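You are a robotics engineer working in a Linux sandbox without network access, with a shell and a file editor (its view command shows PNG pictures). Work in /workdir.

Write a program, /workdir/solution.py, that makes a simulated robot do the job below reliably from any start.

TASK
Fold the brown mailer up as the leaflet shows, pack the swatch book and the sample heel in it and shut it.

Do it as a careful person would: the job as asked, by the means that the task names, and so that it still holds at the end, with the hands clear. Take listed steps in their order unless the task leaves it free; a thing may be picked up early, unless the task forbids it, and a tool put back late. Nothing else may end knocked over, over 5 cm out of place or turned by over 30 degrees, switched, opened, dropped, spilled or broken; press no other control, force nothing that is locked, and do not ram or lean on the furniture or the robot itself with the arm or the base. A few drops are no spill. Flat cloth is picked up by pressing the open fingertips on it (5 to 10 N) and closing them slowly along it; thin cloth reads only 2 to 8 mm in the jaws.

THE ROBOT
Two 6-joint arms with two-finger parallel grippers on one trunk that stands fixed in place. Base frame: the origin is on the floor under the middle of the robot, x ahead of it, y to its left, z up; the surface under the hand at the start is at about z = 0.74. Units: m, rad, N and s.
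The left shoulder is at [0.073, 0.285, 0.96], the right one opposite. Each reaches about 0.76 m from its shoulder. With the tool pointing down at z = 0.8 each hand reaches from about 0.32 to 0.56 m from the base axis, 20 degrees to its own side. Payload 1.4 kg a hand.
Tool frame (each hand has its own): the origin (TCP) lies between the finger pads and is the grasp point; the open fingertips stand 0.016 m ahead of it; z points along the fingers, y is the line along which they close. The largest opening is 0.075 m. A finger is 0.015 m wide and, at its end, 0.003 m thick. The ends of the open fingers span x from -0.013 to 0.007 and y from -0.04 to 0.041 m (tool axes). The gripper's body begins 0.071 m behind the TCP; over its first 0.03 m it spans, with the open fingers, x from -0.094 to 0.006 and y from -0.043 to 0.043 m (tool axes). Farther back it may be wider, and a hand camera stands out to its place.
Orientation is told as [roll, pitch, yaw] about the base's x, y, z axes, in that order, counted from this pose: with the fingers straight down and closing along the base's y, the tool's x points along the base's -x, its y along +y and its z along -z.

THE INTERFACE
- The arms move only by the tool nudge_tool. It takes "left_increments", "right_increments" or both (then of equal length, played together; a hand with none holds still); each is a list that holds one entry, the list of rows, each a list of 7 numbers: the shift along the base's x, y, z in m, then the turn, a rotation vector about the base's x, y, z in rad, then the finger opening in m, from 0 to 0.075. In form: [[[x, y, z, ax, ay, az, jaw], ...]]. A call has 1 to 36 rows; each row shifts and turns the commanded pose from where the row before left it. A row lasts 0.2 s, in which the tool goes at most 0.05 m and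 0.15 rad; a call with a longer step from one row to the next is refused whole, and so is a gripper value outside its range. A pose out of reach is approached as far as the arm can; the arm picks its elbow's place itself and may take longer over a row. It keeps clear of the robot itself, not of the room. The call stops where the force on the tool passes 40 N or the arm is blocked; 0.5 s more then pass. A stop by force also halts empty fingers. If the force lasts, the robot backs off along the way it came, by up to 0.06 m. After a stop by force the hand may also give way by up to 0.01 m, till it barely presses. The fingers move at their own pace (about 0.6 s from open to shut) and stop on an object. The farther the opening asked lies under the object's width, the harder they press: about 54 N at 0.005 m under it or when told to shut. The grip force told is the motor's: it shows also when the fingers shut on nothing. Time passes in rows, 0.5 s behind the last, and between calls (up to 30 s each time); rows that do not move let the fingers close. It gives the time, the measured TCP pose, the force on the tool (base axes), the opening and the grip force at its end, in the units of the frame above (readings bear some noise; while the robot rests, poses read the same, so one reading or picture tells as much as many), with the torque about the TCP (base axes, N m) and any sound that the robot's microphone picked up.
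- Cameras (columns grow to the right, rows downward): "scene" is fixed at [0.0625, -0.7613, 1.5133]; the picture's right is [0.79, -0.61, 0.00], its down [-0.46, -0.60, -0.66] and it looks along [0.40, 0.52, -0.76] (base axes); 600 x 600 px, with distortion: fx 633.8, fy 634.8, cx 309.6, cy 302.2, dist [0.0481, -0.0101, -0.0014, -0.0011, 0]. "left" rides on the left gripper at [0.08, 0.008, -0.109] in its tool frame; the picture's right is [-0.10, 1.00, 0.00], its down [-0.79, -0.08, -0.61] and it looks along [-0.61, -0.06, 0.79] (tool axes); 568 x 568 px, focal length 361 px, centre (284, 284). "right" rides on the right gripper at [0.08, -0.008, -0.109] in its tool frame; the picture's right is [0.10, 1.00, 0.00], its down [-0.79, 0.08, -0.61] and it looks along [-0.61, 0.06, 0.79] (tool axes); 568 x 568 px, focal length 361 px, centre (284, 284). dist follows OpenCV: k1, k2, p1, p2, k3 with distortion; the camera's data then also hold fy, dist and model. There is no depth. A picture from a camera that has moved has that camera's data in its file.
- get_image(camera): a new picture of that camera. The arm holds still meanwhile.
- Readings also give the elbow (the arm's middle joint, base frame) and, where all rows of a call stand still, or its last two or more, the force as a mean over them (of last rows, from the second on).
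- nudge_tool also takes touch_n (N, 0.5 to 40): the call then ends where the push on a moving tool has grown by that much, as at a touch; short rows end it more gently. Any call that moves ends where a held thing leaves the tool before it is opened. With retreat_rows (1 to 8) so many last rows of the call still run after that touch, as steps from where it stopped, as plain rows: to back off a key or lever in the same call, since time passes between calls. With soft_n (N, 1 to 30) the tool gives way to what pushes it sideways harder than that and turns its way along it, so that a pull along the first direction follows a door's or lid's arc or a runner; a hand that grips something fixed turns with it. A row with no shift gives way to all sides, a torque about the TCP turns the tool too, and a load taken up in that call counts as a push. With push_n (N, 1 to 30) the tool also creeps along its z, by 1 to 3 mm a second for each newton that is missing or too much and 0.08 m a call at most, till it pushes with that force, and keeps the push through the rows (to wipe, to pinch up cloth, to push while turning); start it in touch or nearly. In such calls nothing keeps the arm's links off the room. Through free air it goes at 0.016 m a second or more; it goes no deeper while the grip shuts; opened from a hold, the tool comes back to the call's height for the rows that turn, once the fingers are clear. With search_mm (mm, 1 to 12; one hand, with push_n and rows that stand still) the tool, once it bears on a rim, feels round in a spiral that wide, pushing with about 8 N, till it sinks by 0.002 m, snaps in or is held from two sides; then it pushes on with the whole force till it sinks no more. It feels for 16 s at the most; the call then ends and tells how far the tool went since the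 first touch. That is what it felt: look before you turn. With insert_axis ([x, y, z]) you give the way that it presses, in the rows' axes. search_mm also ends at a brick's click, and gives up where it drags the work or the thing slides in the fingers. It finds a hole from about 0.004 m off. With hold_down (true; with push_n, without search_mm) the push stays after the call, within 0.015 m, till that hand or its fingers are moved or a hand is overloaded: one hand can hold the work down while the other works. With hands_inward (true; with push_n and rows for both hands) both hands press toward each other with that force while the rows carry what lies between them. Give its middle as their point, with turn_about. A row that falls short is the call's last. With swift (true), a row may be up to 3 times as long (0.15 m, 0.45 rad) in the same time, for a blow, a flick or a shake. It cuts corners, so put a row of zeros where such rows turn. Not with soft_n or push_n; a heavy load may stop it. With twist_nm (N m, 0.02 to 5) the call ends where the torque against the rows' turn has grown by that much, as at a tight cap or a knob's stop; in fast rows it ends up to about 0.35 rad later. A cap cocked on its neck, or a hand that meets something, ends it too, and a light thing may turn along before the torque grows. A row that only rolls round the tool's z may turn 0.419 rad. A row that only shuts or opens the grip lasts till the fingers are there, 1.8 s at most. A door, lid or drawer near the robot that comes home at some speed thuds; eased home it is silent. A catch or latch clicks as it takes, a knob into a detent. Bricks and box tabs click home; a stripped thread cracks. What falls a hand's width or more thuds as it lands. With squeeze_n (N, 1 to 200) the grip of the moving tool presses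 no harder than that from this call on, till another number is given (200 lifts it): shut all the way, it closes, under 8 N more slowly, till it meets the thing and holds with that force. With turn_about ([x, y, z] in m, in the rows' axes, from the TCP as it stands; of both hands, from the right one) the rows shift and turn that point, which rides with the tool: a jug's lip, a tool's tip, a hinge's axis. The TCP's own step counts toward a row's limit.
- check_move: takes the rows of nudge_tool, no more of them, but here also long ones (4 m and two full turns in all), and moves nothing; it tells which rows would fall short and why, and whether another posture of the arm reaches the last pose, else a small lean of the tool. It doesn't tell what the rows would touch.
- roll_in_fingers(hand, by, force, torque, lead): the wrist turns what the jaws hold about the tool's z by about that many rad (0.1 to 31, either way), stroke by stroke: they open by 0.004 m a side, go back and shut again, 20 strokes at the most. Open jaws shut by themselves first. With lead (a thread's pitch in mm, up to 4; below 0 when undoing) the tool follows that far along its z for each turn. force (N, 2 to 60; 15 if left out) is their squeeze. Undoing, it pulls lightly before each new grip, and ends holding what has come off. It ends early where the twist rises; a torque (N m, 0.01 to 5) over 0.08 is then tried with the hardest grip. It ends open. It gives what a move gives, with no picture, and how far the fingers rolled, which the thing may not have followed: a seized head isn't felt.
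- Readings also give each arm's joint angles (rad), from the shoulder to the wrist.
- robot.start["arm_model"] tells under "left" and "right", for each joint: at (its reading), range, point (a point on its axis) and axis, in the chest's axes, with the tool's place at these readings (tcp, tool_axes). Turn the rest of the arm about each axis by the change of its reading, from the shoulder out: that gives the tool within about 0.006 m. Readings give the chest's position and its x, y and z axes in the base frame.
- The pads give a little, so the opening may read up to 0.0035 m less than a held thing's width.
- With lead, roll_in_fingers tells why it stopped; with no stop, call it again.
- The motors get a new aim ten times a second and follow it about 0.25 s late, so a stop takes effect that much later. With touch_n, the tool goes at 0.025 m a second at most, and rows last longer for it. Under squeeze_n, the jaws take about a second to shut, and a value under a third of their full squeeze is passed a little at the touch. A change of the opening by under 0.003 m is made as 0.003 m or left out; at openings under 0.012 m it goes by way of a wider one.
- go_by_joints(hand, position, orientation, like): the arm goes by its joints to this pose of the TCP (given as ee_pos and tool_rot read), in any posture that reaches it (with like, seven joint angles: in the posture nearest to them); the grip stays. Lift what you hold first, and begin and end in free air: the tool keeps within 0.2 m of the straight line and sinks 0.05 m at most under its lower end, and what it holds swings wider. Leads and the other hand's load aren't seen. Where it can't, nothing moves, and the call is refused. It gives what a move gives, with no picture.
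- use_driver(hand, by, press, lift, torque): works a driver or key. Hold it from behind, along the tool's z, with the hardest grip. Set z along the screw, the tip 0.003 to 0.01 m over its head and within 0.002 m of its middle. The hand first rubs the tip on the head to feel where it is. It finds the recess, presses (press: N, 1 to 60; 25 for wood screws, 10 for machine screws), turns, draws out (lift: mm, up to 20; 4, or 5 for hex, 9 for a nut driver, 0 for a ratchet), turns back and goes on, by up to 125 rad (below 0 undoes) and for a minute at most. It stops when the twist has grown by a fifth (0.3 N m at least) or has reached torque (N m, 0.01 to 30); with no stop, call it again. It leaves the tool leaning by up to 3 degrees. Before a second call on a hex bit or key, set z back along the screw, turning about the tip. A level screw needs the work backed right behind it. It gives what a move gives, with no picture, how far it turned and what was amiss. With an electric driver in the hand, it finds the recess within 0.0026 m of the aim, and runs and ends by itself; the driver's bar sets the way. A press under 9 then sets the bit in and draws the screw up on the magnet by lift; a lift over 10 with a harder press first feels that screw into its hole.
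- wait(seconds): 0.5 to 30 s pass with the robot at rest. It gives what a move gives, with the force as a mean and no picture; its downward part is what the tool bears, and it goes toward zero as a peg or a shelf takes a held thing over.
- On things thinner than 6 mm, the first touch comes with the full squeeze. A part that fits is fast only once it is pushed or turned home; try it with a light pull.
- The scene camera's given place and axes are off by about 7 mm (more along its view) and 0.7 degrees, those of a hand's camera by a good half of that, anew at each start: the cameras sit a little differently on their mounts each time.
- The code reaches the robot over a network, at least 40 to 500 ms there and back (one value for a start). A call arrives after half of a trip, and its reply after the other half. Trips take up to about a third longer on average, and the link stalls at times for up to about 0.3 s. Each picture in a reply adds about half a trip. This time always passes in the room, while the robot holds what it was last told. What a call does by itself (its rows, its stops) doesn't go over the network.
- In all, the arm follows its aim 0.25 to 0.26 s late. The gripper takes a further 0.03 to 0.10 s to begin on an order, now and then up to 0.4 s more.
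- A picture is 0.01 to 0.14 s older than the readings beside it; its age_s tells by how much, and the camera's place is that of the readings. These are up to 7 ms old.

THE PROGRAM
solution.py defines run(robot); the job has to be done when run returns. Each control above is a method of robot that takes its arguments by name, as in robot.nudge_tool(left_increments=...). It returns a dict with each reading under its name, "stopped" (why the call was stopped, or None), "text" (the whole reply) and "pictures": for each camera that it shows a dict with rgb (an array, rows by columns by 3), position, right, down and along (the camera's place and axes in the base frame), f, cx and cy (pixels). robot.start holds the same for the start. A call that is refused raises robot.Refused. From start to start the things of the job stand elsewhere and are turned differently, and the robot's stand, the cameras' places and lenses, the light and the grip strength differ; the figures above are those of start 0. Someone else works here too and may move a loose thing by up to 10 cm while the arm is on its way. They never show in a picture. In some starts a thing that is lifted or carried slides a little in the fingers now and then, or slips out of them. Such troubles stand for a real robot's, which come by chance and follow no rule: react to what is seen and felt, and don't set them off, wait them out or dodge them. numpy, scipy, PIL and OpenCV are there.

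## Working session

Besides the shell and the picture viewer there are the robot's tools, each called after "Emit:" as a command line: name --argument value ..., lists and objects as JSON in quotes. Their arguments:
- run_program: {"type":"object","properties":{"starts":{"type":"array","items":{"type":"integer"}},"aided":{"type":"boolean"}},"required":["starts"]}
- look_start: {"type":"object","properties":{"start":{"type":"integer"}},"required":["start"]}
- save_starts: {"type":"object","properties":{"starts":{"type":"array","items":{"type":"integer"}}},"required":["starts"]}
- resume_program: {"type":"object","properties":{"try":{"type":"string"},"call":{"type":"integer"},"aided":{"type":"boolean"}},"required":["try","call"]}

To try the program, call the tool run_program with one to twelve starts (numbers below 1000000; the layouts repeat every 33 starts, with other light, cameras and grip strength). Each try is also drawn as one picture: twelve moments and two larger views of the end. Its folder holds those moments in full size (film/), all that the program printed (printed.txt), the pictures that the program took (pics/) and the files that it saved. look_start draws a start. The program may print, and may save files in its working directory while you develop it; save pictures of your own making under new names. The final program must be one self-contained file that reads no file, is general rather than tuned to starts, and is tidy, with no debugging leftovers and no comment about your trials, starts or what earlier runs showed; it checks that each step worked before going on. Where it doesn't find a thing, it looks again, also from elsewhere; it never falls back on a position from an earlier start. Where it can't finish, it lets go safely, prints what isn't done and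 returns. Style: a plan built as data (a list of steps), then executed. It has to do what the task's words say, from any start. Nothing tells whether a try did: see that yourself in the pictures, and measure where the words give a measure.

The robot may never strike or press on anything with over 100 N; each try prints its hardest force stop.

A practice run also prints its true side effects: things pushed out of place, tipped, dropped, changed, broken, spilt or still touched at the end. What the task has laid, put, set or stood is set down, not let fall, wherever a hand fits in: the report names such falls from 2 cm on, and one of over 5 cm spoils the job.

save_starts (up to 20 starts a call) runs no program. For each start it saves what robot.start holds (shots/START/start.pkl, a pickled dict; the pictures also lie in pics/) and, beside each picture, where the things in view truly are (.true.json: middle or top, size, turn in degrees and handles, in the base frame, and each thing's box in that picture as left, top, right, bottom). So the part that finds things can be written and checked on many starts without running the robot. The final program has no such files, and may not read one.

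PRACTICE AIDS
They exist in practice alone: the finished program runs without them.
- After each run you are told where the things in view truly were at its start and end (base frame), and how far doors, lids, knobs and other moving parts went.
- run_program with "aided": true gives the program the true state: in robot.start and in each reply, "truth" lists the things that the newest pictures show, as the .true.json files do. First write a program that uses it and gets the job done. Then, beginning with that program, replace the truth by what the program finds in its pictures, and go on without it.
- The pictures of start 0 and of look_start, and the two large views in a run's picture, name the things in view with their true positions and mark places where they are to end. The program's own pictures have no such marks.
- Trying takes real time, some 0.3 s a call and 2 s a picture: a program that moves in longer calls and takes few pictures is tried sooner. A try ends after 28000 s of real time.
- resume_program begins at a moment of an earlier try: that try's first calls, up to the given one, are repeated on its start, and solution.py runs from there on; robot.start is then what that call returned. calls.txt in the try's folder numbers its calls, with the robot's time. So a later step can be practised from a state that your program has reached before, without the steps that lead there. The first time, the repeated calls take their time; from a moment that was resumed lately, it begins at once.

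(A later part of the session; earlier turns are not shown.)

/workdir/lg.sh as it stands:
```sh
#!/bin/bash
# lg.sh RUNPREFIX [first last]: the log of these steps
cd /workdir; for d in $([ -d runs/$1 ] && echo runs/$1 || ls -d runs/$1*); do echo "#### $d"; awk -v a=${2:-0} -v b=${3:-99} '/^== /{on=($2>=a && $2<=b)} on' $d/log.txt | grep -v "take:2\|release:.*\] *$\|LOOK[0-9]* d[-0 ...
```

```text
truly, parts that move: brown mailer left outer wall turns from 90 (shut) to 0 (open) degrees: 0 at the start, 0 to 90.5 on the way, 89.6 at the end; brown mailer left wall top turns from 90 (shut) to 0 (open) degrees: 0 at the start, 0 to 97.7 on the way, 90.3 at the end; brown mailer right front ear turns from 90 (shut) to 0 (open) degrees: -0 at the start, -3.7 to 165.8 on the way, 89.6 at the end; brown mailer left front ear turns from 90 (shut) to 0 (open) degrees: -0 at the start, -3.7 to 159.3 on the way, 89.6 at the end; brown mailer left inner wall turns from 90 (shut) to 0 (open) degrees: 0 at the start, 0 to 110.3 on the way, 89 at the end; brown mailer left back ear turns from 90 (shut) to 0 (open) degrees: 0 at the start, -66.7 to 145.2 on the way, 89.6 at the end; brown mailer right wall top turns from 90 (shut) to 0 (open) degrees: 0 at the start, 0 to 98.2 on the way, 91 at the end; brown mailer right outer wall turns from 90 (shut) to 0 (open) degrees: 0 at the start, 0 to 90.4 on the way, 89.6 at the end
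Could not press the lid shut: it didn't come out right.
Not done: press the lid shut

start 135: the program ran to its end; ended at 1138 s after 582 calls; force stops 0; side effects: none; picture: runs/110_start135/film.png
truly, at the start (base frame, m): brown mailer middle [0.474, -0.089, 0.741], turned -140.0 degrees; swatch book middle [0.393, 0.251, 0.748], turned 42.0 degrees; brown mailer inside top [0.476, -0.092, 0.743], turned -140.0 degrees; sample heel middle [0.45, -0.433, 0.748], turned -14.0 degrees; brown mailer right wall top middle [0.343, -0.198, 0.741], turned to 0.0 degrees (shut 90.0, open 0.0); brown mailer right outer wall middle [0.37, -0.176, 0.741], turned to 0.0 degrees (shut 90.0, open 0.0); brown mailer right inner wall middle [0.317, -0.22, 0.741], turned to 0.0 degrees (shut 90.0, open 0.0); brown mailer right front ear middle [0.315, -0.1, 0.741], turned to -0.0 degrees (shut 90.0, open 0.0); brown mailer right back ear middle [0.436, -0.244, 0.741], turned to 0.0 degrees (shut 90.0, open 0.0); brown mailer front wall middle [0.413, -0.016, 0.741], turned to 0.0 degrees (shut 90.0, open 0.0); brown mailer back wall middle [0.535, -0.163, 0.741], turned to -0.0 degrees (shut 90.0, open 0.0); brown mailer right lid wing middle [0.507, -0.31, 0.741], turned to 0.0 degrees (shut 90.0, open 0.0); brown mailer lid middle [0.595, -0.235, 0.741], turned to 0.0 degrees (shut 90.0, open 0.0); brown mailer left front ear middle [0.512, 0.065, 0.741], turned to -0.0 degrees (shut 90.0, open 0.0); brown mailer left outer wall middle [0.577, -0.003, 0.741], turned to 0.0 degrees (shut 90.0, open 0.0); brown mailer left back ear middle [0.633, -0.079, 0.741], turned to 0.0 degrees (shut 90.0, open 0.0)
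truly, at the end (base frame, m): brown mailer right wall top middle [0.416, -0.102, 0.804], turned to 90.5 degrees (shut 90.0, open 0.0); brown mailer left wall top middle [0.417, 0.099, 0.804], turned to 92.6 degrees (shut 90.0, open 0.0); brown mailer right outer wall middle [0.416, -0.105, 0.773], turned to 89.6 degrees (shut 90.0, open 0.0); brown mailer right lid wing middle [0.416, -0.094, 0.779], turned to 89.1 degrees (shut 90.0, open 0.0); brown mailer right inner wall middle [0.416, -0.098, 0.773], turned to 88.9 degrees (shut 90.0, open 0.0); brown mailer left outer wall middle [0.417, 0.102, 0.773], turned to 89.6 degrees (shut 90.0, open 0.0); brown mailer left lid wing middle [0.416, 0.091, 0.779], turned to 89.0 degrees (shut 90.0, open 0.0); brown mailer left inner wall middle [0.417, 0.095, 0.773], turned to 86.7 degrees (shut 90.0, open 0.0); brown mailer lid middle [0.417, -0.002, 0.802], turned to 90.9 degrees (shut 90.0, open 0.0); brown mailer front wall middle [0.352, -0.002, 0.773], turned to 89.2 degrees (shut 90.0, open 0.0); brown mailer back wall middle [0.48, -0.002, 0.773], turned to 91.2 degrees (shut 90.0, open 0.0); orange t-shirt middle [0.683, 0.393, 0.784], its own corners (two of the hem, then the upper outer ends) [[0.675, 0.487, 0.744], [0.702, 0.383, 0.742], [0.554, 0.474, 0.752], [0.742, 0.462, 0.741]], the middle of its top edge [0.651, 0.283, 0.744], 12% lying open
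truly, parts that move: brown mailer right wall top turns from 90 (shut) to 0 (open) degrees: 0 at the start, -0.3 to 99.4 on the way, 90.5 at the end; brown mailer right outer wall turns from 90 (shut) to 0 (open) degrees: 0 at the start, 0 to 90.4 on the way, 89.6 at the end; brown mailer right inner wall turns from 90 (shut) to 0 (open) degrees: 0 at the start, -0.2 to 108.9 on the way, 88.9 at the end; brown mailer right front ear turns from 90 (shut) to 0 (open) degrees: -0 at the start, -4.1 to 157.3 on the way, 89.6 at the end; brown mailer right back ear turns from 90 (shut) to 0 (open) degrees: 0 at the start, -64.1 to 151.4 on the way, 89.6 at the end; brown mailer front wall turns from 90 (shut) to 0 (open) degrees: 0 at the start, 0 to 136.7 on the way, 89.2 at the end; brown mailer back wall turns from 90 (shut) to 0 (open) degrees: -0 at the start, -0.7 to 157.8 on the way, 91.2 at the end; brown mailer right lid wing turns from 90 (shut) to 0 (open) degrees: 0 at the start, -42.1 to 143.5 on the way, 89.1 at the end
The mailer is folded, packed and shut.

start 136: the program ran to its end; ended at 1120 s after 578 calls; force stops 0; side effects: none; picture: runs/110_start136/film.png
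truly, at the start (base frame, m): brown mailer middle [0.454, -0.177, 0.741], turned -54.0 degrees; swatch book middle [0.528, 0.163, 0.748], turned 100.0 degrees; brown mailer inside top [0.457, -0.175, 0.743], turned -54.0 degrees; sample heel middle [0.469, -0.51, 0.748], turned -14.0 degrees; brown mailer right front ear middle [0.452, -0.337, 0.741], turned to -0.0 degrees (shut 90.0, open 0.0); brown mailer front wall middle [0.376, -0.233, 0.741], turned to 0.0 degrees (shut 90.0, open 0.0); brown mailer right outer wall middle [0.532, -0.287, 0.741], turned to 0.0 degrees (shut 90.0, open 0.0); brown mailer right wall top middle [0.552, -0.315, 0.741], turned to 0.0 degrees (shut 90.0, open 0.0); brown mailer right inner wall middle [0.572, -0.343, 0.741], turned to 0.0 degrees (shut 90.0, open 0.0); brown mailer left front ear middle [0.302, -0.128, 0.741], turned to -0.0 degrees (shut 90.0, open 0.0); brown mailer right back ear middle [0.605, -0.227, 0.741], turned to 0.0 degrees (shut 90.0, open 0.0); brown mailer left outer wall middle [0.375, -0.067, 0.741], turned to 0.0 degrees (shut 90.0, open 0.0); brown mailer back wall middle [0.531, -0.122, 0.741], turned to -0.0 degrees (shut 90.0, open 0.0); brown mailer left wall top middle [0.355, -0.039, 0.741], turned to 0.0 degrees (shut 90.0, open 0.0); brown mailer left inner wall middle [0.335, -0.011, 0.741], turned to 0.0 degrees (shut 90.0, open 0.0); brown mailer left back ear middle [0.455, -0.018, 0.741], turned to 0.0 degrees (shut 90.0, open 0.0)
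truly, at the end (base frame, m): brown mailer right wall top middle [0.416, -0.109, 0.804], turned to 90.7 degrees (shut 90.0, open 0.0); brown mailer left wall top middle [0.419, 0.092, 0.804], turned to 91.8 degrees (shut 90.0, open 0.0); brown mailer right outer wall middle [0.416, -0.112, 0.773], turned to 89.6 degrees (shut 90.0, open 0.0); brown mailer right lid wing middle [0.416, -0.101, 0.779], turned to 89.1 degrees (shut 90.0, open 0.0); brown mailer left outer wall middle [0.419, 0.095, 0.773], turned to 89.6 degrees (shut 90.0, open 0.0); brown mailer left lid wing middle [0.419, 0.084, 0.779], turned to 89.0 degrees (shut 90.0, open 0.0); brown mailer lid middle [0.418, -0.008, 0.802], turned to 90.9 degrees (shut 90.0, open 0.0); brown mailer front wall middle [0.353, -0.007, 0.773], turned to 89.2 degrees (shut 90.0, open 0.0); brown mailer back wall middle [0.481, -0.01, 0.773], turned to 91.2 degrees (shut 90.0, open 0.0); orange t-shirt middle [0.733, 0.343, 0.784], its own corners (two of the hem, then the upper outer ends) [[0.725, 0.437, 0.744], [0.752, 0.333, 0.742], [0.604, 0.424, 0.752], [0.792, 0.412, 0.741]], the middle of its top edge [0.701, 0.233, 0.744], 12% lying open
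truly, parts that move: brown mailer right front ear turns from 90 (shut) to 0 (open) degrees: -0 at the start, -3.3 to 162.6 on the way, 89.6 at the end; brown mailer front wall turns from 90 (shut) to 0 (open) degrees: 0 at the start, 0 to 136.1 on the way, 89.2 at the end; brown mailer right outer wall turns from 90 (shut) to 0 (open) degrees: 0 at the start, 0 to 90.4 on the way, 89.6 at the end; brown mailer right wall top turns from 90 (shut) to 0 (open) degrees: 0 at the start, 0 to 98.2 on the way, 90.7 at the end; brown mailer right inner wall turns from 90 (shut) to 0 (open) degrees: 0 at the start, 0 to 109.2 on the way, 88.7 at the end; brown mailer left front ear turns from 90 (shut) to 0 (open) degrees: -0 at the start, -3.2 to 160 on the way, 89.6 at the end; brown mailer right back ear turns from 90 (shut) to 0 (open) degrees: 0 at the start, -67.7 to 142.9 on the way, 89.6 at the end; brown mailer left outer wall turns from 90 (shut) to 0 (open) degrees: 0 at the start, 0 to 90.5 on the way, 89.6 at the end
The mailer is folded, packed and shut.

start 137: the program ran to its end; ended at 1241 s after 570 calls; force stops 0; side effects: none; picture: runs/110_start137/film.png
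truly, at the start (base frame, m): brown mailer middle [0.395, -0.087, 0.741], turned -88.0 degrees; swatch book middle [0.324, 0.266, 0.748], turned 124.0 degrees; brown mailer inside top [0.399, -0.087, 0.743], turned -88.0 degrees; sample heel middle [0.369, -0.461, 0.748], turned 30.0 degrees; brown mailer left front ear middle [0.297, 0.039, 0.741], turned to -0.0 degrees (shut 90.0, open 0.0); brown mailer left outer wall middle [0.391, 0.048, 0.741], turned to 0.0 degrees (shut 90.0, open 0.0); brown mailer left wall top middle [0.39, 0.083, 0.741], turned to 0.0 degrees (shut 90.0, open 0.0); brown mailer left inner wall middle [0.389, 0.117, 0.741], turned to 0.0 degrees (shut 90.0, open 0.0); brown mailer front wall middle [0.3, -0.09, 0.741], turned to 0.0 degrees (shut 90.0, open 0.0); brown mailer right front ear middle [0.305, -0.218, 0.741], turned to -0.0 degrees (shut 90.0, open 0.0); brown mailer right outer wall middle [0.4, -0.222, 0.741], turned to 0.0 degrees (shut 90.0, open 0.0); brown mailer right wall top middle [0.401, -0.257, 0.741], turned to 0.0 degrees (shut 90.0, open 0.0); brown mailer right inner wall middle [0.402, -0.291, 0.741], turned to 0.0 degrees (shut 90.0, open 0.0); brown mailer left back ear middle [0.485, 0.045, 0.741], turned to 0.0 degrees (shut 90.0, open 0.0); brown mailer right back ear middle [0.494, -0.212, 0.741], turned to 0.0 degrees (shut 90.0, open 0.0); brown mailer back wall middle [0.491, -0.084, 0.741], turned to -0.0 degrees (shut 90.0, open 0.0)
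truly, at the end (base frame, m): brown mailer right wall top middle [0.432, -0.102, 0.805], turned to 90.2 degrees (shut 90.0, open 0.0); brown mailer left wall top middle [0.429, 0.098, 0.804], turned to 91.8 degrees (shut 90.0, open 0.0); brown mailer right outer wall middle [0.432, -0.106, 0.773], turned to 89.6 degrees (shut 90.0, open 0.0); brown mailer right lid wing middle [0.431, -0.095, 0.779], turned to 89.1 degrees (shut 90.0, open 0.0); brown mailer left outer wall middle [0.429, 0.101, 0.773], turned to 89.6 degrees (shut 90.0, open 0.0); brown mailer right inner wall middle [0.432, -0.099, 0.773], turned to 89.1 degrees (shut 90.0, open 0.0); brown mailer left lid wing middle [0.429, 0.09, 0.779], turned to 89.0 degrees (shut 90.0, open 0.0); brown mailer lid middle [0.431, -0.002, 0.802], turned to 90.9 degrees (shut 90.0, open 0.0); brown mailer front wall middle [0.366, -0.003, 0.773], turned to 89.2 degrees (shut 90.0, open 0.0); brown mailer back wall middle [0.494, -0.001, 0.773], turned to 91.2 degrees (shut 90.0, open 0.0); orange t-shirt middle [0.633, 0.393, 0.784], its own corners (two of the hem, then the upper outer ends) [[0.625, 0.487, 0.744], [0.652, 0.383, 0.742], [0.504, 0.474, 0.752], [0.692, 0.462, 0.741]], the middle of its top edge [0.601, 0.283, 0.744], 12% lying open
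truly, parts that move: brown mailer left front ear turns from 90 (shut) to 0 (open) degrees: -0 at the start, -3.4 to 162.1 on the way, 89.6 at the end; brown mailer left outer wall turns from 90 (shut) to 0 (open) degrees: 0 at the start, 0 to 90.6 on the way, 89.6 at the end; brown mailer left wall top turns from 90 (shut) to 0 (open) degrees: 0 at the start, 0 to 99.1 on the way, 91.8 at the end; brown mailer left inner wall turns from 90 (shut) to 0 (open) degrees: 0 at the start, 0 to 111.1 on the way, 87.5 at the end; brown mailer front wall turns from 90 (shut) to 0 (open) degrees: 0 at the start, 0 to 136.2 on the way, 89.2 at the end; brown mailer right front ear turns from 90 (shut) to 0 (open) degrees: -0 at the start, -3.4 to 164.7 on the way, 89.6 at the end; brown mailer right outer wall turns from 90 (shut) to 0 (open) degrees: 0 at the start, 0 to 90.4 on the way, 89.6 at the end; brown mailer right wall top turns from 90 (shut) to 0 (open) degrees: 0 at the start, 0 to 98.2 on the way, 90.2 at the end
The mailer is folded, packed and shut.

start 138: the program ran to its end; ended at 1146 s after 573 calls; force stops 0; side effects: none; picture: runs/110_start138/film.png
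truly, at the start (base frame, m): brown mailer middle [0.482, -0.099, 0.741], turned -117.0 degrees; swatch book middle [0.365, 0.239, 0.748], turned 158.0 degrees; brown mailer inside top [0.486, -0.1, 0.743], turned -117.0 degrees; sample heel middle [0.418, -0.46, 0.748], turned -4.0 degrees; brown mailer right inner wall middle [0.388, -0.28, 0.741], turned to 0.0 degrees (shut 90.0, open 0.0); brown mailer right wall top middle [0.404, -0.249, 0.741], turned to 0.0 degrees (shut 90.0, open 0.0); brown mailer right outer wall middle [0.42, -0.218, 0.741], turned to 0.0 degrees (shut 90.0, open 0.0); brown mailer right front ear middle [0.34, -0.169, 0.741], turned to -0.0 degrees (shut 90.0, open 0.0); brown mailer left front ear middle [0.458, 0.059, 0.741], turned to -0.0 degrees (shut 90.0, open 0.0); brown mailer front wall middle [0.398, -0.055, 0.741], turned to 0.0 degrees (shut 90.0, open 0.0); brown mailer right back ear middle [0.507, -0.256, 0.741], turned to 0.0 degrees (shut 90.0, open 0.0); brown mailer left outer wall middle [0.545, 0.021, 0.741], turned to 0.0 degrees (shut 90.0, open 0.0); brown mailer left wall top middle [0.561, 0.052, 0.741], turned to 0.0 degrees (shut 90.0, open 0.0); brown mailer left inner wall middle [0.576, 0.083, 0.741], turned to 0.0 degrees (shut 90.0, open 0.0); brown mailer right lid wing middle [0.599, -0.289, 0.741], turned to 0.0 degrees (shut 90.0, open 0.0); brown mailer back wall middle [0.567, -0.143, 0.741], turned to -0.0 degrees (shut 90.0, open 0.0)
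truly, at the end (base frame, m): brown mailer right wall top middle [0.426, -0.107, 0.804], turned to 91.3 degrees (shut 90.0, open 0.0); brown mailer left wall top middle [0.423, 0.093, 0.804], turned to 92.4 degrees (shut 90.0, open 0.0); brown mailer right outer wall middle [0.426, -0.111, 0.773], turned to 89.6 degrees (shut 90.0, open 0.0); brown mailer right lid wing middle [0.425, -0.1, 0.779], turned to 89.1 degrees (shut 90.0, open 0.0); brown mailer left outer wall middle [0.422, 0.096, 0.773], turned to 89.6 degrees (shut 90.0, open 0.0); brown mailer left lid wing middle [0.423, 0.085, 0.779], turned to 89.0 degrees (shut 90.0, open 0.0); brown mailer left inner wall middle [0.423, 0.089, 0.773], turned to 87.0 degrees (shut 90.0, open 0.0); brown mailer lid middle [0.424, -0.007, 0.802], turned to 90.9 degrees (shut 90.0, open 0.0); brown mailer front wall middle [0.36, -0.008, 0.773], turned to 89.2 degrees (shut 90.0, open 0.0); brown mailer back wall middle [0.487, -0.006, 0.773], turned to 91.2 degrees (shut 90.0, open 0.0); orange t-shirt middle [0.683, 0.393, 0.784], its own corners (two of the hem, then the upper outer ends) [[0.675, 0.487, 0.744], [0.702, 0.383, 0.742], [0.554, 0.474, 0.752], [0.742, 0.462, 0.741]], the middle of its top edge [0.651, 0.283, 0.744], 12% lying open
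truly, parts that move: brown mailer right inner wall turns from 90 (shut) to 0 (open) degrees: 0 at the start, 0 to 108.8 on the way, 88 at the end; brown mailer right wall top turns from 90 (shut) to 0 (open) degrees: 0 at the start, 0 to 98.6 on the way, 91.3 at the end; brown mailer right outer wall turns from 90 (shut) to 0 (open) degrees: 0 at the start, 0 to 90.4 on the way, 89.6 at the end; brown mailer right front ear turns from 90 (shut) to 0 (open) degrees: -0 at the start, -2.4 to 164.7 on the way, 89.6 at the end; brown mailer left front ear turns from 90 (shut) to 0 (open) degrees: -0 at the start, -2.4 to 163 on the way, 89.6 at the end; brown mailer front wall turns from 90 (shut) to 0 (open) degrees: 0 at the start, 0 to 135.6 on the way, 89.2 at the end; brown mailer right back ear turns from 90 (shut) to 0 (open) degrees: 0 at the start, -63.1 to 150.4 on the way, 89.6 at the end; brown mailer left outer wall turns from 90 (shut) to 0 (open) degrees: 0 at the start, 0 to 90.6 on the way, 89.6 at the end
The mailer is folded, packed and shut.

start 139: the program ran to its end; ended at 1196 s after 584 calls; force stops 0; side effects: none; picture: runs/110_start139/film.png
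truly, at the start (base frame, m): brown mailer middle [0.437, -0.184, 0.741], turned -98.0 degrees; swatch book middle [0.385, 0.15, 0.748], turned 1.0 degrees; brown mailer inside top [0.441, -0.185, 0.743], turned -98.0 degrees; sample heel middle [0.412, -0.53, 0.748], turned -20.0 degrees; brown mailer left front ear middle [0.361, -0.044, 0.741], turned to -0.0 degrees (shut 90.0, open 0.0); brown mailer front wall middle [0.342, -0.171, 0.741], turned to 0.0 degrees (shut 90.0, open 0.0); brown mailer right front ear middle [0.326, -0.299, 0.741], turned to -0.0 degrees (shut 90.0, open 0.0); brown mailer left outer wall middle [0.455, -0.051, 0.741], turned to 0.0 degrees (shut 90.0, open 0.0); brown mailer left wall top middle [0.46, -0.016, 0.741], turned to 0.0 degrees (shut 90.0, open 0.0); brown mailer right wall top middle [0.413, -0.353, 0.741], turned to 0.0 degrees (shut 90.0, open 0.0); brown mailer right inner wall middle [0.409, -0.387, 0.741], turned to 0.0 degrees (shut 90.0, open 0.0); brown mailer right outer wall middle [0.418, -0.318, 0.741], turned to 0.0 degrees (shut 90.0, open 0.0); brown mailer left inner wall middle [0.464, 0.018, 0.741], turned to 0.0 degrees (shut 90.0, open 0.0); brown mailer right back ear middle [0.512, -0.325, 0.741], turned to 0.0 degrees (shut 90.0, open 0.0); brown mailer left back ear middle [0.547, -0.07, 0.741], turned to 0.0 degrees (shut 90.0, open 0.0); brown mailer back wall middle [0.531, -0.197, 0.741], turned to -0.0 degrees (shut 90.0, open 0.0)
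truly, at the end (base frame, m): brown mailer right wall top middle [0.42, -0.099, 0.804], turned to 90.5 degrees (shut 90.0, open 0.0); brown mailer left wall top middle [0.418, 0.101, 0.805], turned to 90.0 degrees (shut 90.0, open 0.0); brown mailer right outer wall middle [0.42, -0.102, 0.773], turned to 89.6 degrees (shut 90.0, open 0.0); brown mailer right lid wing middle [0.42, -0.091, 0.779], turned to 89.1 degrees (shut 90.0, open 0.0); brown mailer right inner wall middle [0.42, -0.095, 0.773], turned to 88.9 degrees (shut 90.0, open 0.0); brown mailer left outer wall middle [0.418, 0.105, 0.773], turned to 89.6 degrees (shut 90.0, open 0.0); brown mailer left lid wing middle [0.418, 0.094, 0.779], turned to 89.1 degrees (shut 90.0, open 0.0); brown mailer left inner wall middle [0.418, 0.098, 0.773], turned to 89.3 degrees (shut 90.0, open 0.0); brown mailer lid middle [0.419, 0.001, 0.802], turned to 90.9 degrees (shut 90.0, open 0.0); brown mailer front wall middle [0.354, 0.001, 0.773], turned to 89.2 degrees (shut 90.0, open 0.0); brown mailer back wall middle [0.482, 0.002, 0.773], turned to 91.2 degrees (shut 90.0, open 0.0); orange t-shirt middle [0.683, 0.293, 0.784], its own corners (two of the hem, then the upper outer ends) [[0.675, 0.387, 0.744], [0.702, 0.283, 0.742], [0.554, 0.373, 0.752], [0.742, 0.362, 0.741]], the middle of its top edge [0.651, 0.183, 0.744], 12% lying open
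truly, parts that move: brown mailer left front ear turns from 90 (shut) to 0 (open) degrees: -0 at the start, -4.2 to 157.6 on the way, 89.6 at the end; brown mailer front wall turns from 90 (shut) to 0 (open) degrees: 0 at the start, 0 to 136.7 on the way, 89.2 at the end; brown mailer right front ear turns from 90 (shut) to 0 (open) degrees: -0 at the start, -4.2 to 152.4 on the way, 89.6 at the end; brown mailer left outer wall turns from 90 (shut) to 0 (open) degrees: 0 at the start, 0 to 90.5 on the way, 89.6 at the end; brown mailer left wall top turns from 90 (shut) to 0 (open) degrees: 0 at the start, 0 to 91.2 on the way, 90 at the end; brown mailer right wall top turns from 90 (shut) to 0 (open) degrees: 0 at the start, 0 to 99.1 on the way, 90.5 at the end; brown mailer right inner wall turns from 90 (shut) to 0 (open) degrees: 0 at the start, 0 to 108.9 on the way, 88.9 at the end; brown mailer right outer wall turns from 90 (shut) to 0 (open) degrees: 0 at the start, 0 to 90.4 on the way, 89.6 at the end
The mailer is folded, packed and shut.

start 140: the program ran to its end; ended at 1161 s after 567 calls; force stops 0; side effects: none; picture: runs/110_start140/film.png
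truly, at the start (base frame, m): brown mailer middle [0.318, -0.123, 0.741], turned -89.0 degrees; swatch book middle [0.394, 0.267, 0.748], turned -61.0 degrees; brown mailer inside top [0.322, -0.123, 0.743], turned -89.0 degrees; sample heel middle [0.375, -0.467, 0.748], turned -10.0 degrees; brown mailer right outer wall middle [0.322, -0.258, 0.741], turned to 0.0 degrees (shut 90.0, open 0.0); brown mailer right wall top middle [0.323, -0.292, 0.741], turned to 0.0 degrees (shut 90.0, open 0.0); brown mailer right front ear middle [0.227, -0.254, 0.741], turned to -0.0 degrees (shut 90.0, open 0.0); brown mailer right inner wall middle [0.324, -0.327, 0.741], turned to 0.0 degrees (shut 90.0, open 0.0); brown mailer right back ear middle [0.416, -0.249, 0.741], turned to 0.0 degrees (shut 90.0, open 0.0); brown mailer front wall middle [0.223, -0.125, 0.741], turned to 0.0 degrees (shut 90.0, open 0.0); brown mailer left front ear middle [0.221, 0.003, 0.741], turned to -0.0 degrees (shut 90.0, open 0.0); brown mailer left wall top middle [0.314, 0.047, 0.741], turned to 0.0 degrees (shut 90.0, open 0.0); brown mailer left outer wall middle [0.315, 0.012, 0.741], turned to 0.0 degrees (shut 90.0, open 0.0); brown mailer left inner wall middle [0.313, 0.081, 0.741], turned to 0.0 degrees (shut 90.0, open 0.0); brown mailer back wall middle [0.414, -0.12, 0.741], turned to -0.0 degrees (shut 90.0, open 0.0); brown mailer right lid wing middle [0.512, -0.233, 0.741], turned to 0.0 degrees (shut 90.0, open 0.0)
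truly, at the end (base frame, m): brown mailer right wall top middle [0.409, -0.108, 0.804], turned to 92.9 degrees (shut 90.0, open 0.0); brown mailer left wall top middle [0.406, 0.093, 0.804], turned to 91.3 degrees (shut 90.0, open 0.0); brown mailer right outer wall middle [0.409, -0.111, 0.773], turned to 89.6 degrees (shut 90.0, open 0.0); brown mailer right lid wing middle [0.409, -0.1, 0.779], turned to 89.0 degrees (shut 90.0, open 0.0); brown mailer right inner wall middle [0.409, -0.104, 0.773], turned to 86.5 degrees (shut 90.0, open 0.0); brown mailer left outer wall middle [0.406, 0.096, 0.773], turned to 89.6 degrees (shut 90.0, open 0.0); brown mailer left lid wing middle [0.406, 0.085, 0.779], turned to 89.1 degrees (shut 90.0, open 0.0); brown mailer left inner wall middle [0.406, 0.089, 0.773], turned to 88.0 degrees (shut 90.0, open 0.0); brown mailer lid middle [0.408, -0.008, 0.802], turned to 90.9 degrees (shut 90.0, open 0.0); brown mailer front wall middle [0.343, -0.008, 0.773], turned to 89.2 degrees (shut 90.0, open 0.0); brown mailer back wall middle [0.471, -0.007, 0.773], turned to 91.2 degrees (shut 90.0, open 0.0); orange t-shirt middle [0.633, 0.393, 0.784], its own corners (two of the hem, then the upper outer ends) [[0.625, 0.487, 0.744], [0.652, 0.383, 0.742], [0.504, 0.474, 0.752], [0.692, 0.462, 0.741]], the middle of its top edge [0.601, 0.283, 0.744], 12% lying open
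truly, parts that move: brown mailer right outer wall turns from 90 (shut) to 0 (open) degrees: 0 at the start, 0 to 90.4 on the way, 89.6 at the end; brown mailer right wall top turns from 90 (shut) to 0 (open) degrees: 0 at the start, 0 to 98.4 on the way, 92.9 at the end; brown mailer right front ear turns from 90 (shut) to 0 (open) degrees: -0 at the start, -4.8 to 157.1 on the way, 89.6 at the end; brown mailer right inner wall turns from 90 (shut) to 0 (open) degrees: 0 at the start, 0 to 108.7 on the way, 86.5 at the end; brown mailer right back ear turns from 90 (shut) to 0 (open) degrees: 0 at the start, -69.5 to 142.8 on the way, 89.6 at the end; brown mailer front wall turns from 90 (shut) to 0 (open) degrees: 0 at the start, 0 to 137.1 on the way, 89.2 at the end; brown mailer left front ear turns from 90 (shut) to 0 (open) degrees: -0 at the start, -4.8 to 163.7 on the way, 89.6 at the end; brown mailer left wall top turns from 90 (shut) to 0 (open) degrees: 0 at the start, 0 to 98.2 on the way, 91.3 at the end
The mailer is folded, packed and shut.

start 141: the program ran to its end; ended at 1133 s after 591 calls; force stops 0; side effects: none; picture: runs/110_start141/film.png
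truly, at the start (base frame, m): brown mailer middle [0.409, -0.107, 0.741], turned -122.0 degrees; swatch book middle [0.386, 0.213, 0.748], turned -176.0 degrees; brown mailer inside top [0.412, -0.109, 0.743], turned -122.0 degrees; sample heel middle [0.424, -0.457, 0.748], turned -2.0 degrees; brown mailer front wall middle [0.328, -0.056, 0.741], turned to 0.0 degrees (shut 90.0, open 0.0); brown mailer left front ear middle [0.398, 0.052, 0.741], turned to -0.0 degrees (shut 90.0, open 0.0); brown mailer right front ear middle [0.261, -0.166, 0.741], turned to -0.0 degrees (shut 90.0, open 0.0); brown mailer left outer wall middle [0.481, 0.008, 0.741], turned to 0.0 degrees (shut 90.0, open 0.0); brown mailer left wall top middle [0.499, 0.037, 0.741], turned to 0.0 degrees (shut 90.0, open 0.0); brown mailer left inner wall middle [0.518, 0.066, 0.741], turned to 0.0 degrees (shut 90.0, open 0.0); brown mailer right outer wall middle [0.337, -0.221, 0.741], turned to 0.0 degrees (shut 90.0, open 0.0); brown mailer back wall middle [0.49, -0.158, 0.741], turned to -0.0 degrees (shut 90.0, open 0.0); brown mailer right wall top middle [0.319, -0.251, 0.741], turned to 0.0 degrees (shut 90.0, open 0.0); brown mailer left back ear middle [0.557, -0.048, 0.741], turned to 0.0 degrees (shut 90.0, open 0.0); brown mailer right inner wall middle [0.301, -0.28, 0.741], turned to 0.0 degrees (shut 90.0, open 0.0); brown mailer right back ear middle [0.421, -0.266, 0.741], turned to 0.0 degrees (shut 90.0, open 0.0)
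truly, at the end (base frame, m): brown mailer right wall top middle [0.435, -0.105, 0.804], turned to 91.5 degrees (shut 90.0, open 0.0); brown mailer left wall top middle [0.431, 0.095, 0.804], turned to 91.1 degrees (shut 90.0, open 0.0); brown mailer left outer wall middle [0.431, 0.098, 0.773], turned to 89.6 degrees (shut 90.0, open 0.0); brown mailer right outer wall middle [0.435, -0.109, 0.773], turned to 89.6 degrees (shut 90.0, open 0.0); brown mailer right lid wing middle [0.435, -0.097, 0.779], turned to 89.0 degrees (shut 90.0, open 0.0); brown mailer left lid wing middle [0.431, 0.087, 0.779], turned to 89.1 degrees (shut 90.0, open 0.0); brown mailer left inner wall middle [0.431, 0.091, 0.773], turned to 88.3 degrees (shut 90.0, open 0.0); brown mailer lid middle [0.434, -0.005, 0.802], turned to 90.9 degrees (shut 90.0, open 0.0); brown mailer front wall middle [0.369, -0.006, 0.773], turned to 89.2 degrees (shut 90.0, open 0.0); brown mailer tuck flap middle [0.372, -0.006, 0.772], turned to 88.7 degrees (shut 90.0, open 0.0); brown mailer back wall middle [0.497, -0.004, 0.773], turned to 91.2 degrees (shut 90.0, open 0.0); orange t-shirt middle [0.683, 0.393, 0.784], its own corners (two of the hem, then the upper outer ends) [[0.675, 0.487, 0.744], [0.702, 0.383, 0.742], [0.554, 0.474, 0.752], [0.742, 0.462, 0.741]], the middle of its top edge [0.651, 0.283, 0.744], 12% lying open
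truly, parts that move: brown mailer front wall turns from 90 (shut) to 0 (open) degrees: 0 at the start, 0 to 136.8 on the way, 89.2 at the end; brown mailer left front ear turns from 90 (shut) to 0 (open) degrees: -0 at the start, -4.2 to 162.8 on the way, 89.6 at the end; brown mailer right front ear turns from 90 (shut) to 0 (open) degrees: -0 at the start, -4.2 to 156.6 on the way, 89.6 at the end; brown mailer left outer wall turns from 90 (shut) to 0 (open) degrees: 0 at the start, 0 to 90.5 on the way, 89.6 at the end; brown mailer left wall top turns from 90 (shut) to 0 (open) degrees: 0 at the start, 0 to 98.2 on the way, 91.1 at the end; brown mailer left inner wall turns from 90 (shut) to 0 (open) degrees: 0 at the start, 0 to 107.6 on the way, 88.3 at the end; brown mailer right outer wall turns from 90 (shut) to 0 (open) degrees: 0 at the start, 0 to 90.5 on the way, 89.6 at the end; brown mailer back wall turns from 90 (shut) to 0 (open) degrees: -0 at the start, -0.9 to 158.2 on the way, 91.2 at the end
The mailer is folded, packed and shut.
```

```bash
cd /workdir; tail -62 runs/110_start134/calls.txt | cut -c1-110 | awk 'NR%1==0' | head -30; ls runs/110_start134/film; ls runs/110_start134/pics/*.png | tail -5; for d in runs/10[1238]_*; do grep -h "press_lid:[0-9]* " $d/log.txt | grep -o "r\[[-0-9,]*" | sed -n 2p; done | tr '\n' ' '; ./lg.sh 108_start2 27 27 | cut -c1-160
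```

```text
552 1054.1 s nudge_tool
553 1059.7 s wait
554 1062.5 s nudge_tool
555 1066.5 s nudge_tool
556 1066.6 s get_image
557 1066.8 s get_image
558 1067.0 s get_image
559 1067.3 s get_image
560 1067.4 s get_image
561 1067.6 s get_image
562 1072.0 s nudge_tool
563 1075.4 s nudge_tool
564 1081.0 s wait
565 1083.8 s nudge_tool
566 1087.8 s nudge_tool
567 1087.9 s get_image
568 1088.1 s get_image
569 1088.3 s get_image
570 1088.6 s get_image
571 1088.7 s get_image
572 1088.9 s get_image
573 1093.2 s nudge_tool
574 1096.6 s nudge_tool
575 1102.2 s wait
576 1105.0 s nudge_tool
577 1109.1 s nudge_tool
578 1109.2 s get_image
579 1109.3 s get_image
580 1109.5 s get_image
581 1109.8 s get_image
00_0s.png
01_172s.png
02_387s.png
03_520s.png
04_665s.png
05_767s.png
06_907s.png
07_1003s.png
08_1088s.png
09_1110s.png
10_1152s.png
11_1173s.png
runs/110_start134/pics/637_right.png
runs/110_start134/pics/638_scene.png
runs/110_start134/pics/644_left.png
runs/110_start134/pics/645_right.png
runs/110_start134/pics/646_scene.png
r[-30,5,142 r[-27,1,151 r[-31,3,146 r[-31,3,145 r[-26,1,146 r[-34,4,152 r[-30,4,147 r[-30,2,144 r[-30,4,146 r[-30,3,144 r[-31,3,153 r[-31,3,144 r[-29,1,150 r[-32,4,145 r[-31,2,151 r[-28,0,149 r[-31,-2,151 r[-28,1,148 r[-30,3,146 r[-30,3,153 r[-30,3,146 r[-29,-1,149 r[-30,4,145 r[-30,3,146 r[-31,1,145 r[-28,0,150 r[-29,0,151 r[-31,3,145 r[-30,3,144 r[-32,2,144 #### runs/108_start2
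== 27 press the lid shut (#590, 1330 s)
 #595 LOOK62 d10,2,1 flap=102(96) 
 #597 press_lid:6 r[-39,8,62 e-4,8,-5 r3,0,0] lid=91 flap=89
 #598 wait 5 
 #599 press_lid:10 r[-29,0,151 e-1,0,-4] 
 #603 LOOK63 d10,1,0 lid=90(91) flap=90(89) 
DONE
END #603 back=91 flap=89 front=89 lbe=90 lfe=90 li=89 lo=90 lt=90 lw=89 lid=91 rbe=90 rfe=90 ri=87 ro=90 rt=92 rw=89
```

View /workdir/runs/110_start134/film.png

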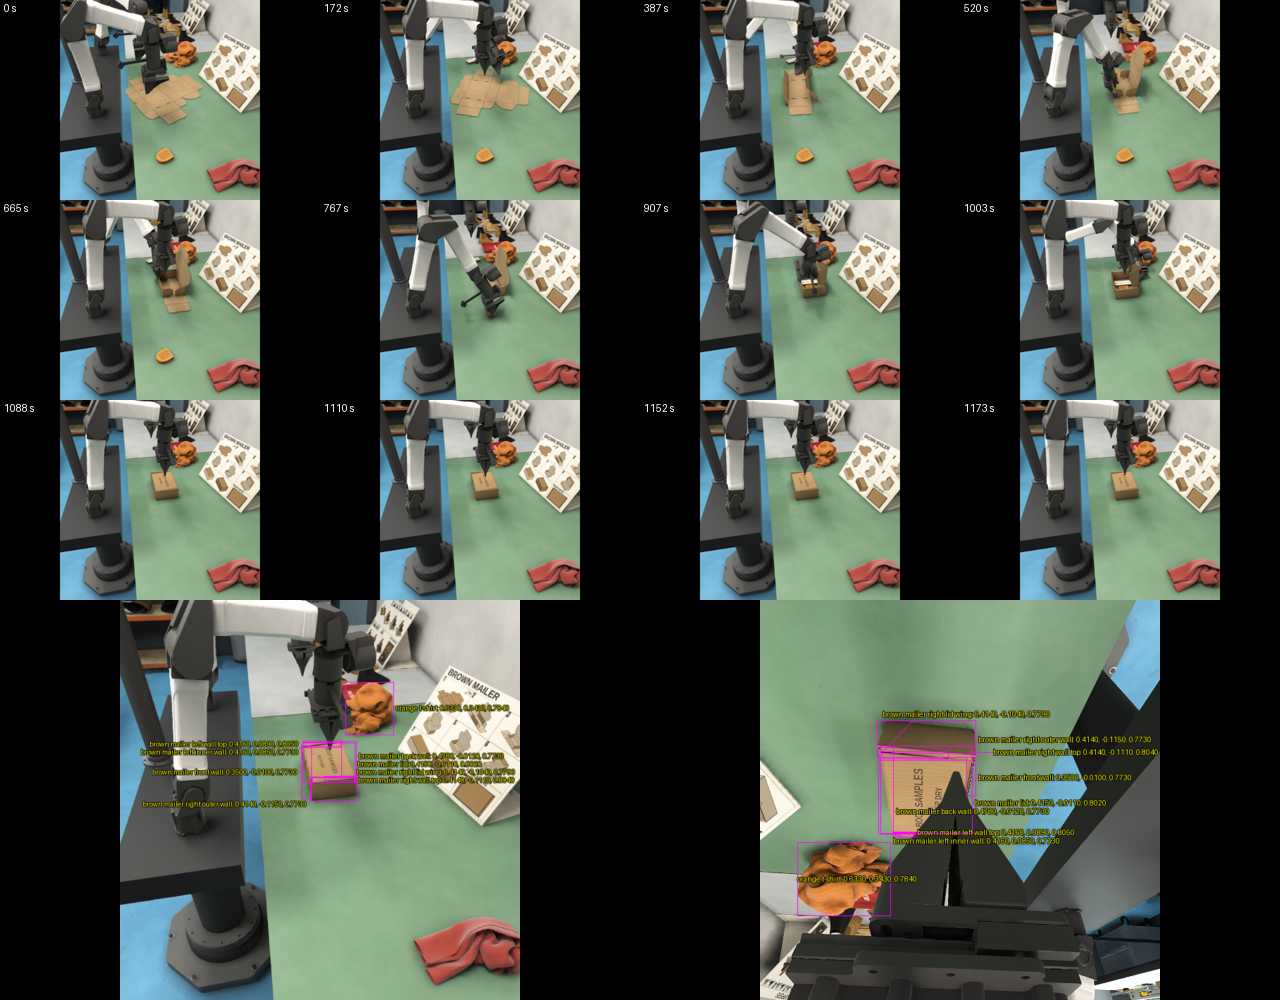

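```bash
cd /workdir; ls; cmp dev/sol.py solution.py && echo same; wc -l src/*.py; cat runs/110_start134/printed.txt | tail -20; tail -40 runs/110_start134/calls.txt | cut -c1-260
```

```text
build.sh
dev
go.sh
last.sh
lg.sh
pics
runs
shots
sm.sh
solution.py
src
src_093
src_098
src_099
src_100
src_101
src_103
src_106
src_108
src_110
start0
use.sh
same
  280 src/p1.py
  313 src/p2.py
  111 src/p3.py
  161 src/p4.py
  221 src/p5.py
  349 src/p6.py
  157 src/p7.py
 1592 total
Could not press the lid shut: it didn't come out right.
Not done: press the lid shut
574 1096.6 s nudge_tool
575 1102.2 s wait
576 1105.0 s nudge_tool
577 1109.1 s nudge_tool
578 1109.2 s get_image
579 1109.3 s get_image
580 1109.5 s get_image
581 1109.8 s get_image
582 1110.0 s get_image
583 1110.1 s get_image
584 1114.5 s nudge_tool
585 1117.9 s nudge_tool
586 1123.5 s wait
587 1126.3 s nudge_tool
588 1130.3 s nudge_tool
589 1130.4 s get_image
590 1130.6 s get_image
591 1130.7 s get_image
592 1131.0 s get_image
593 1131.2 s get_image
594 1131.3 s get_image
595 1135.7 s nudge_tool
596 1139.1 s nudge_tool
597 1144.7 s wait
598 1147.5 s nudge_tool
599 1151.5 s nudge_tool
600 1151.6 s get_image
601 1151.8 s get_image
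602 1151.9 s get_image
603 1152.2 s get_image
604 1152.4 s get_image
605 1152.5 s get_image
606 1156.9 s nudge_tool
607 1160.3 s nudge_tool
608 1165.9 s wait
609 1168.7 s nudge_tool
610 1172.7 s nudge_tool
611 1172.8 s get_image
612 1173.0 s get_image
613 1173.1 s get_image
```

```bash
cd /workdir; cat src/p7.py; grep -n "def press_lid" -A45 src/p6.py
```

```text
# ---------------------------------------------------------------------------------------- plan

TRIES = 6
PARTLY = (0, 0.3, 0.6)


class Chore(namedtuple("Chore", "name action check arguments", defaults=[()])):
    """A step that has both hands to itself."""

    def done(self, job):
        return self.check(job, *self.arguments)

    def do(self, job):
        change_hold(job, None)
        self.action(job, *self.arguments)

    def review(self, job):
        if surveyed(job):
            job.look()
        for thing in job.places.keys() & self.arguments:
            find(job, thing, [], job.places[thing])


class Fold(namedtuple("Fold", "name hold arm action creases arguments", defaults=[()])):
    """A step in which one hand folds while the other holds; creases gives (least, usual, most) angles."""

    def done(self, job):
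        return all(least <= job.angles[name] <= most for name, (least, _, most) in self.creases.items())

    def do(self, job):
        change_hold(job, self.hold)
        job.look()
        more_views = self.action(job, job.hand(self.arm), *self.arguments)
        watch(job, self.arm)
        self.review(job, [1], more_views)

    def review(self, job, shares=PARTLY, more_views=None):
        job.look({name: usual for name, (_, usual, _) in self.creases.items()}, shares, more_views)


class Lock(Fold):
    """A fold that also has to be heard or felt to go home."""

    def is_home(self, job):
        return not job.home.isdisjoint(self.creases)

    def done(self, job):
        return self.is_home(job) and super().done(job)

    def do(self, job):
        job.home -= self.creases.keys()
        super().do(job)

    def review(self, job, shares=PARTLY, more_views=None):
        super().review(job, [1] if self.is_home(job) else shares, more_views)


def ear_steps(side, hold):
    return [Fold(f"turn the {side} {wall} ear in", hold, side, fold_ear, {f"{side}_{wall}_ear": (65, 88, 130)}, [wall])
            for wall in ("front", "back")]


def side_wall_steps(side, hold):
    return [
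        Fold(f"pry the {side} inner wall up", hold, side, pry_up, {f"{side}_inner": (15, 24, 180)}, (-12, 173, 61, 49)),
        Lock(f"roll the {side} side wall over", hold, side, roll_side_wall,
             {f"{side}_outer": (70, 90, 130), f"{side}_top": (0, 90, 180), f"{side}_inner": (0, 90, 180)}),
    ]


def wing_step(side, hold):
    return Fold(f"fold the {side} lid wing", hold, side, fold_wing, {f"{side}_wing": (78, 86, 120)})


# Each stage is a list of steps. When one fails, its stage is gone through again for what isn't done.
PLAN = [
    [Chore("find the mailer, the swatch book and the sample heel", survey, surveyed),
     Chore("set the swatch book aside", set_aside, out_of_the_way, [BOOK]),
     Chore("set the sample heel aside", set_aside, out_of_the_way, [HEEL])],

    [Chore("slide the blank within reach of both hands", slide, lies_at, [(385, -10, -30)]),
     Fold("pry the right lid wing up", Press("left", (175, 30), (48, 60, 60), 24), "right", pry_up,
          {"right_wing": (16, 26, 90)}, (198, 92.6, 53.3, 35)),
     Fold("break the front wall's crease", Press("left", (-85, 30), (61, 0, 77), 24), "right", break_crease,
          {"front": (12, 22, 110)}, ("front", 62, 16, 2)),
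     Fold("break the back wall's crease", Press("left", (0, 62), (59, 0, 90), 22), "right", break_crease,
          {"back": (23, 36, 110)}, ("back", 78, 38, 3))],

    [Chore("turn the mailer square to the robot", slide, lies_at, [(400, 0, 0)]),
     Fold("fold the front wall up", Press("left", (15, 15), (55,), 24), "right", fold_front, {"front": (50, 72, 110)}),
     Fold("fold the back wall up", Press("left", (-15, 156), (50, 5), 24), "right", fold_back,
          {"back": (80, 95, 110), "left_back_ear": (-70, -33, 20), "right_back_ear": (-70, -33, 20)})],

    [*ear_steps("right", Grip("left", 412, 85, 20, 61)),
     *ear_steps("left", Grip("right", 412, 85, 20, 61)),
     Fold("set the back wall upright", Grip("right", 412, 85, 20, 61), "left", right_back_wall, {"back": (83, 88, 91)}),
     *side_wall_steps("left", Grip("right", 465, 87, 20, 61))],

    [Fold("bend the right lid wing back", Grip("left", 465, 90, 20, 61), "right", bend_wing_back,
          {"right_wing": (-60, -10, -1)}),
     *side_wall_steps("right", Grip("left", 465, 90, 20, 61))],

    [Chore("pack the sample heel", pack, packed, [HEEL, -30]),
     Chore("pack the swatch book", pack, packed, [BOOK, 37])],

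    [Fold("fold the tuck flap", Grip("left", 465, 90, 42, 48), "right", fold_flap, {"flap": (42, 55, 110)}),
     wing_step("right", Grip("left", 465, 90, 42, 48)),
     wing_step("left", Grip("right", 465, 90, 42, 48))],

    [Chore("draw the mailer nearer", draw_near, is_near, [Grip("right", 415, 90, 42, 48)])],

    [Fold("tuck the wings and the flap in", Backstop("left"), "right", tuck_lid,
          {"lid": (62, 72, 100), "flap": (80, 102, 130)}),
     Lock("press the lid shut", None, "right", press_lid, {"lid": (86, 90, 100), "flap": (75, 90, 130)})],
]


def attempt(step, job):
    """Does a step unless it is done; gives what stood in the way if it isn't seen to be done then."""
    problem = "it didn't come out right"
    try:
        if not step.done(job):
            step.do(job)
    except Trouble as trouble:
        problem = str(trouble)
        let_go(job)
        with suppress(Trouble):
            step.review(job)
    return None if step.done(job) else problem


def carry_out(stage, job):
    """Gives the step of a stage that keeps failing and what stands in its way, or None."""
    failures = Counter()
    while True:
        for step in stage:
            problem = attempt(step, job)
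            if problem:
                break
        else:
            return None
        failures[step.name] += 1
        if failures[step.name] == TRIES:
            return step, problem


def run(robot):
    job, steps = Job(robot), sum(PLAN, [])
    for stage in PLAN:
        failure = carry_out(stage, job)
        if failure:
            step, problem = failure
            let_go(job)
            print(f"Could not {step.name}: {problem}.")
            print("Not done:", "; ".join(later.name for later in steps[steps.index(step):]))
            return
    print("The mailer is folded, packed and shut.")
339:def press_lid(job, hand):
340-    def on_lid(angle, force=0, gap=0.5):
341-        return hand.push(on_panel("lid", (227, 0, -gap), back=90, lid=angle), attitude(73), force)
342-
343-    start = min(job.angles["lid"], 75)
344-    hand.swing(on_lid(start, gap=70), on_lid(start, gap=30))
345-    hand.move(on_lid(start, gap=5), on_lid(77, 3), on_lid(84, 4), on_lid(90, 5), on_lid(90, 9), step=8)
346-    job.body.wait(5)
347-    if hand.tip()[2] < 72:
348-        job.home.add("lid")
349-    hand.move(on_lid(90), on_lid(85, gap=80), hold=0)
```

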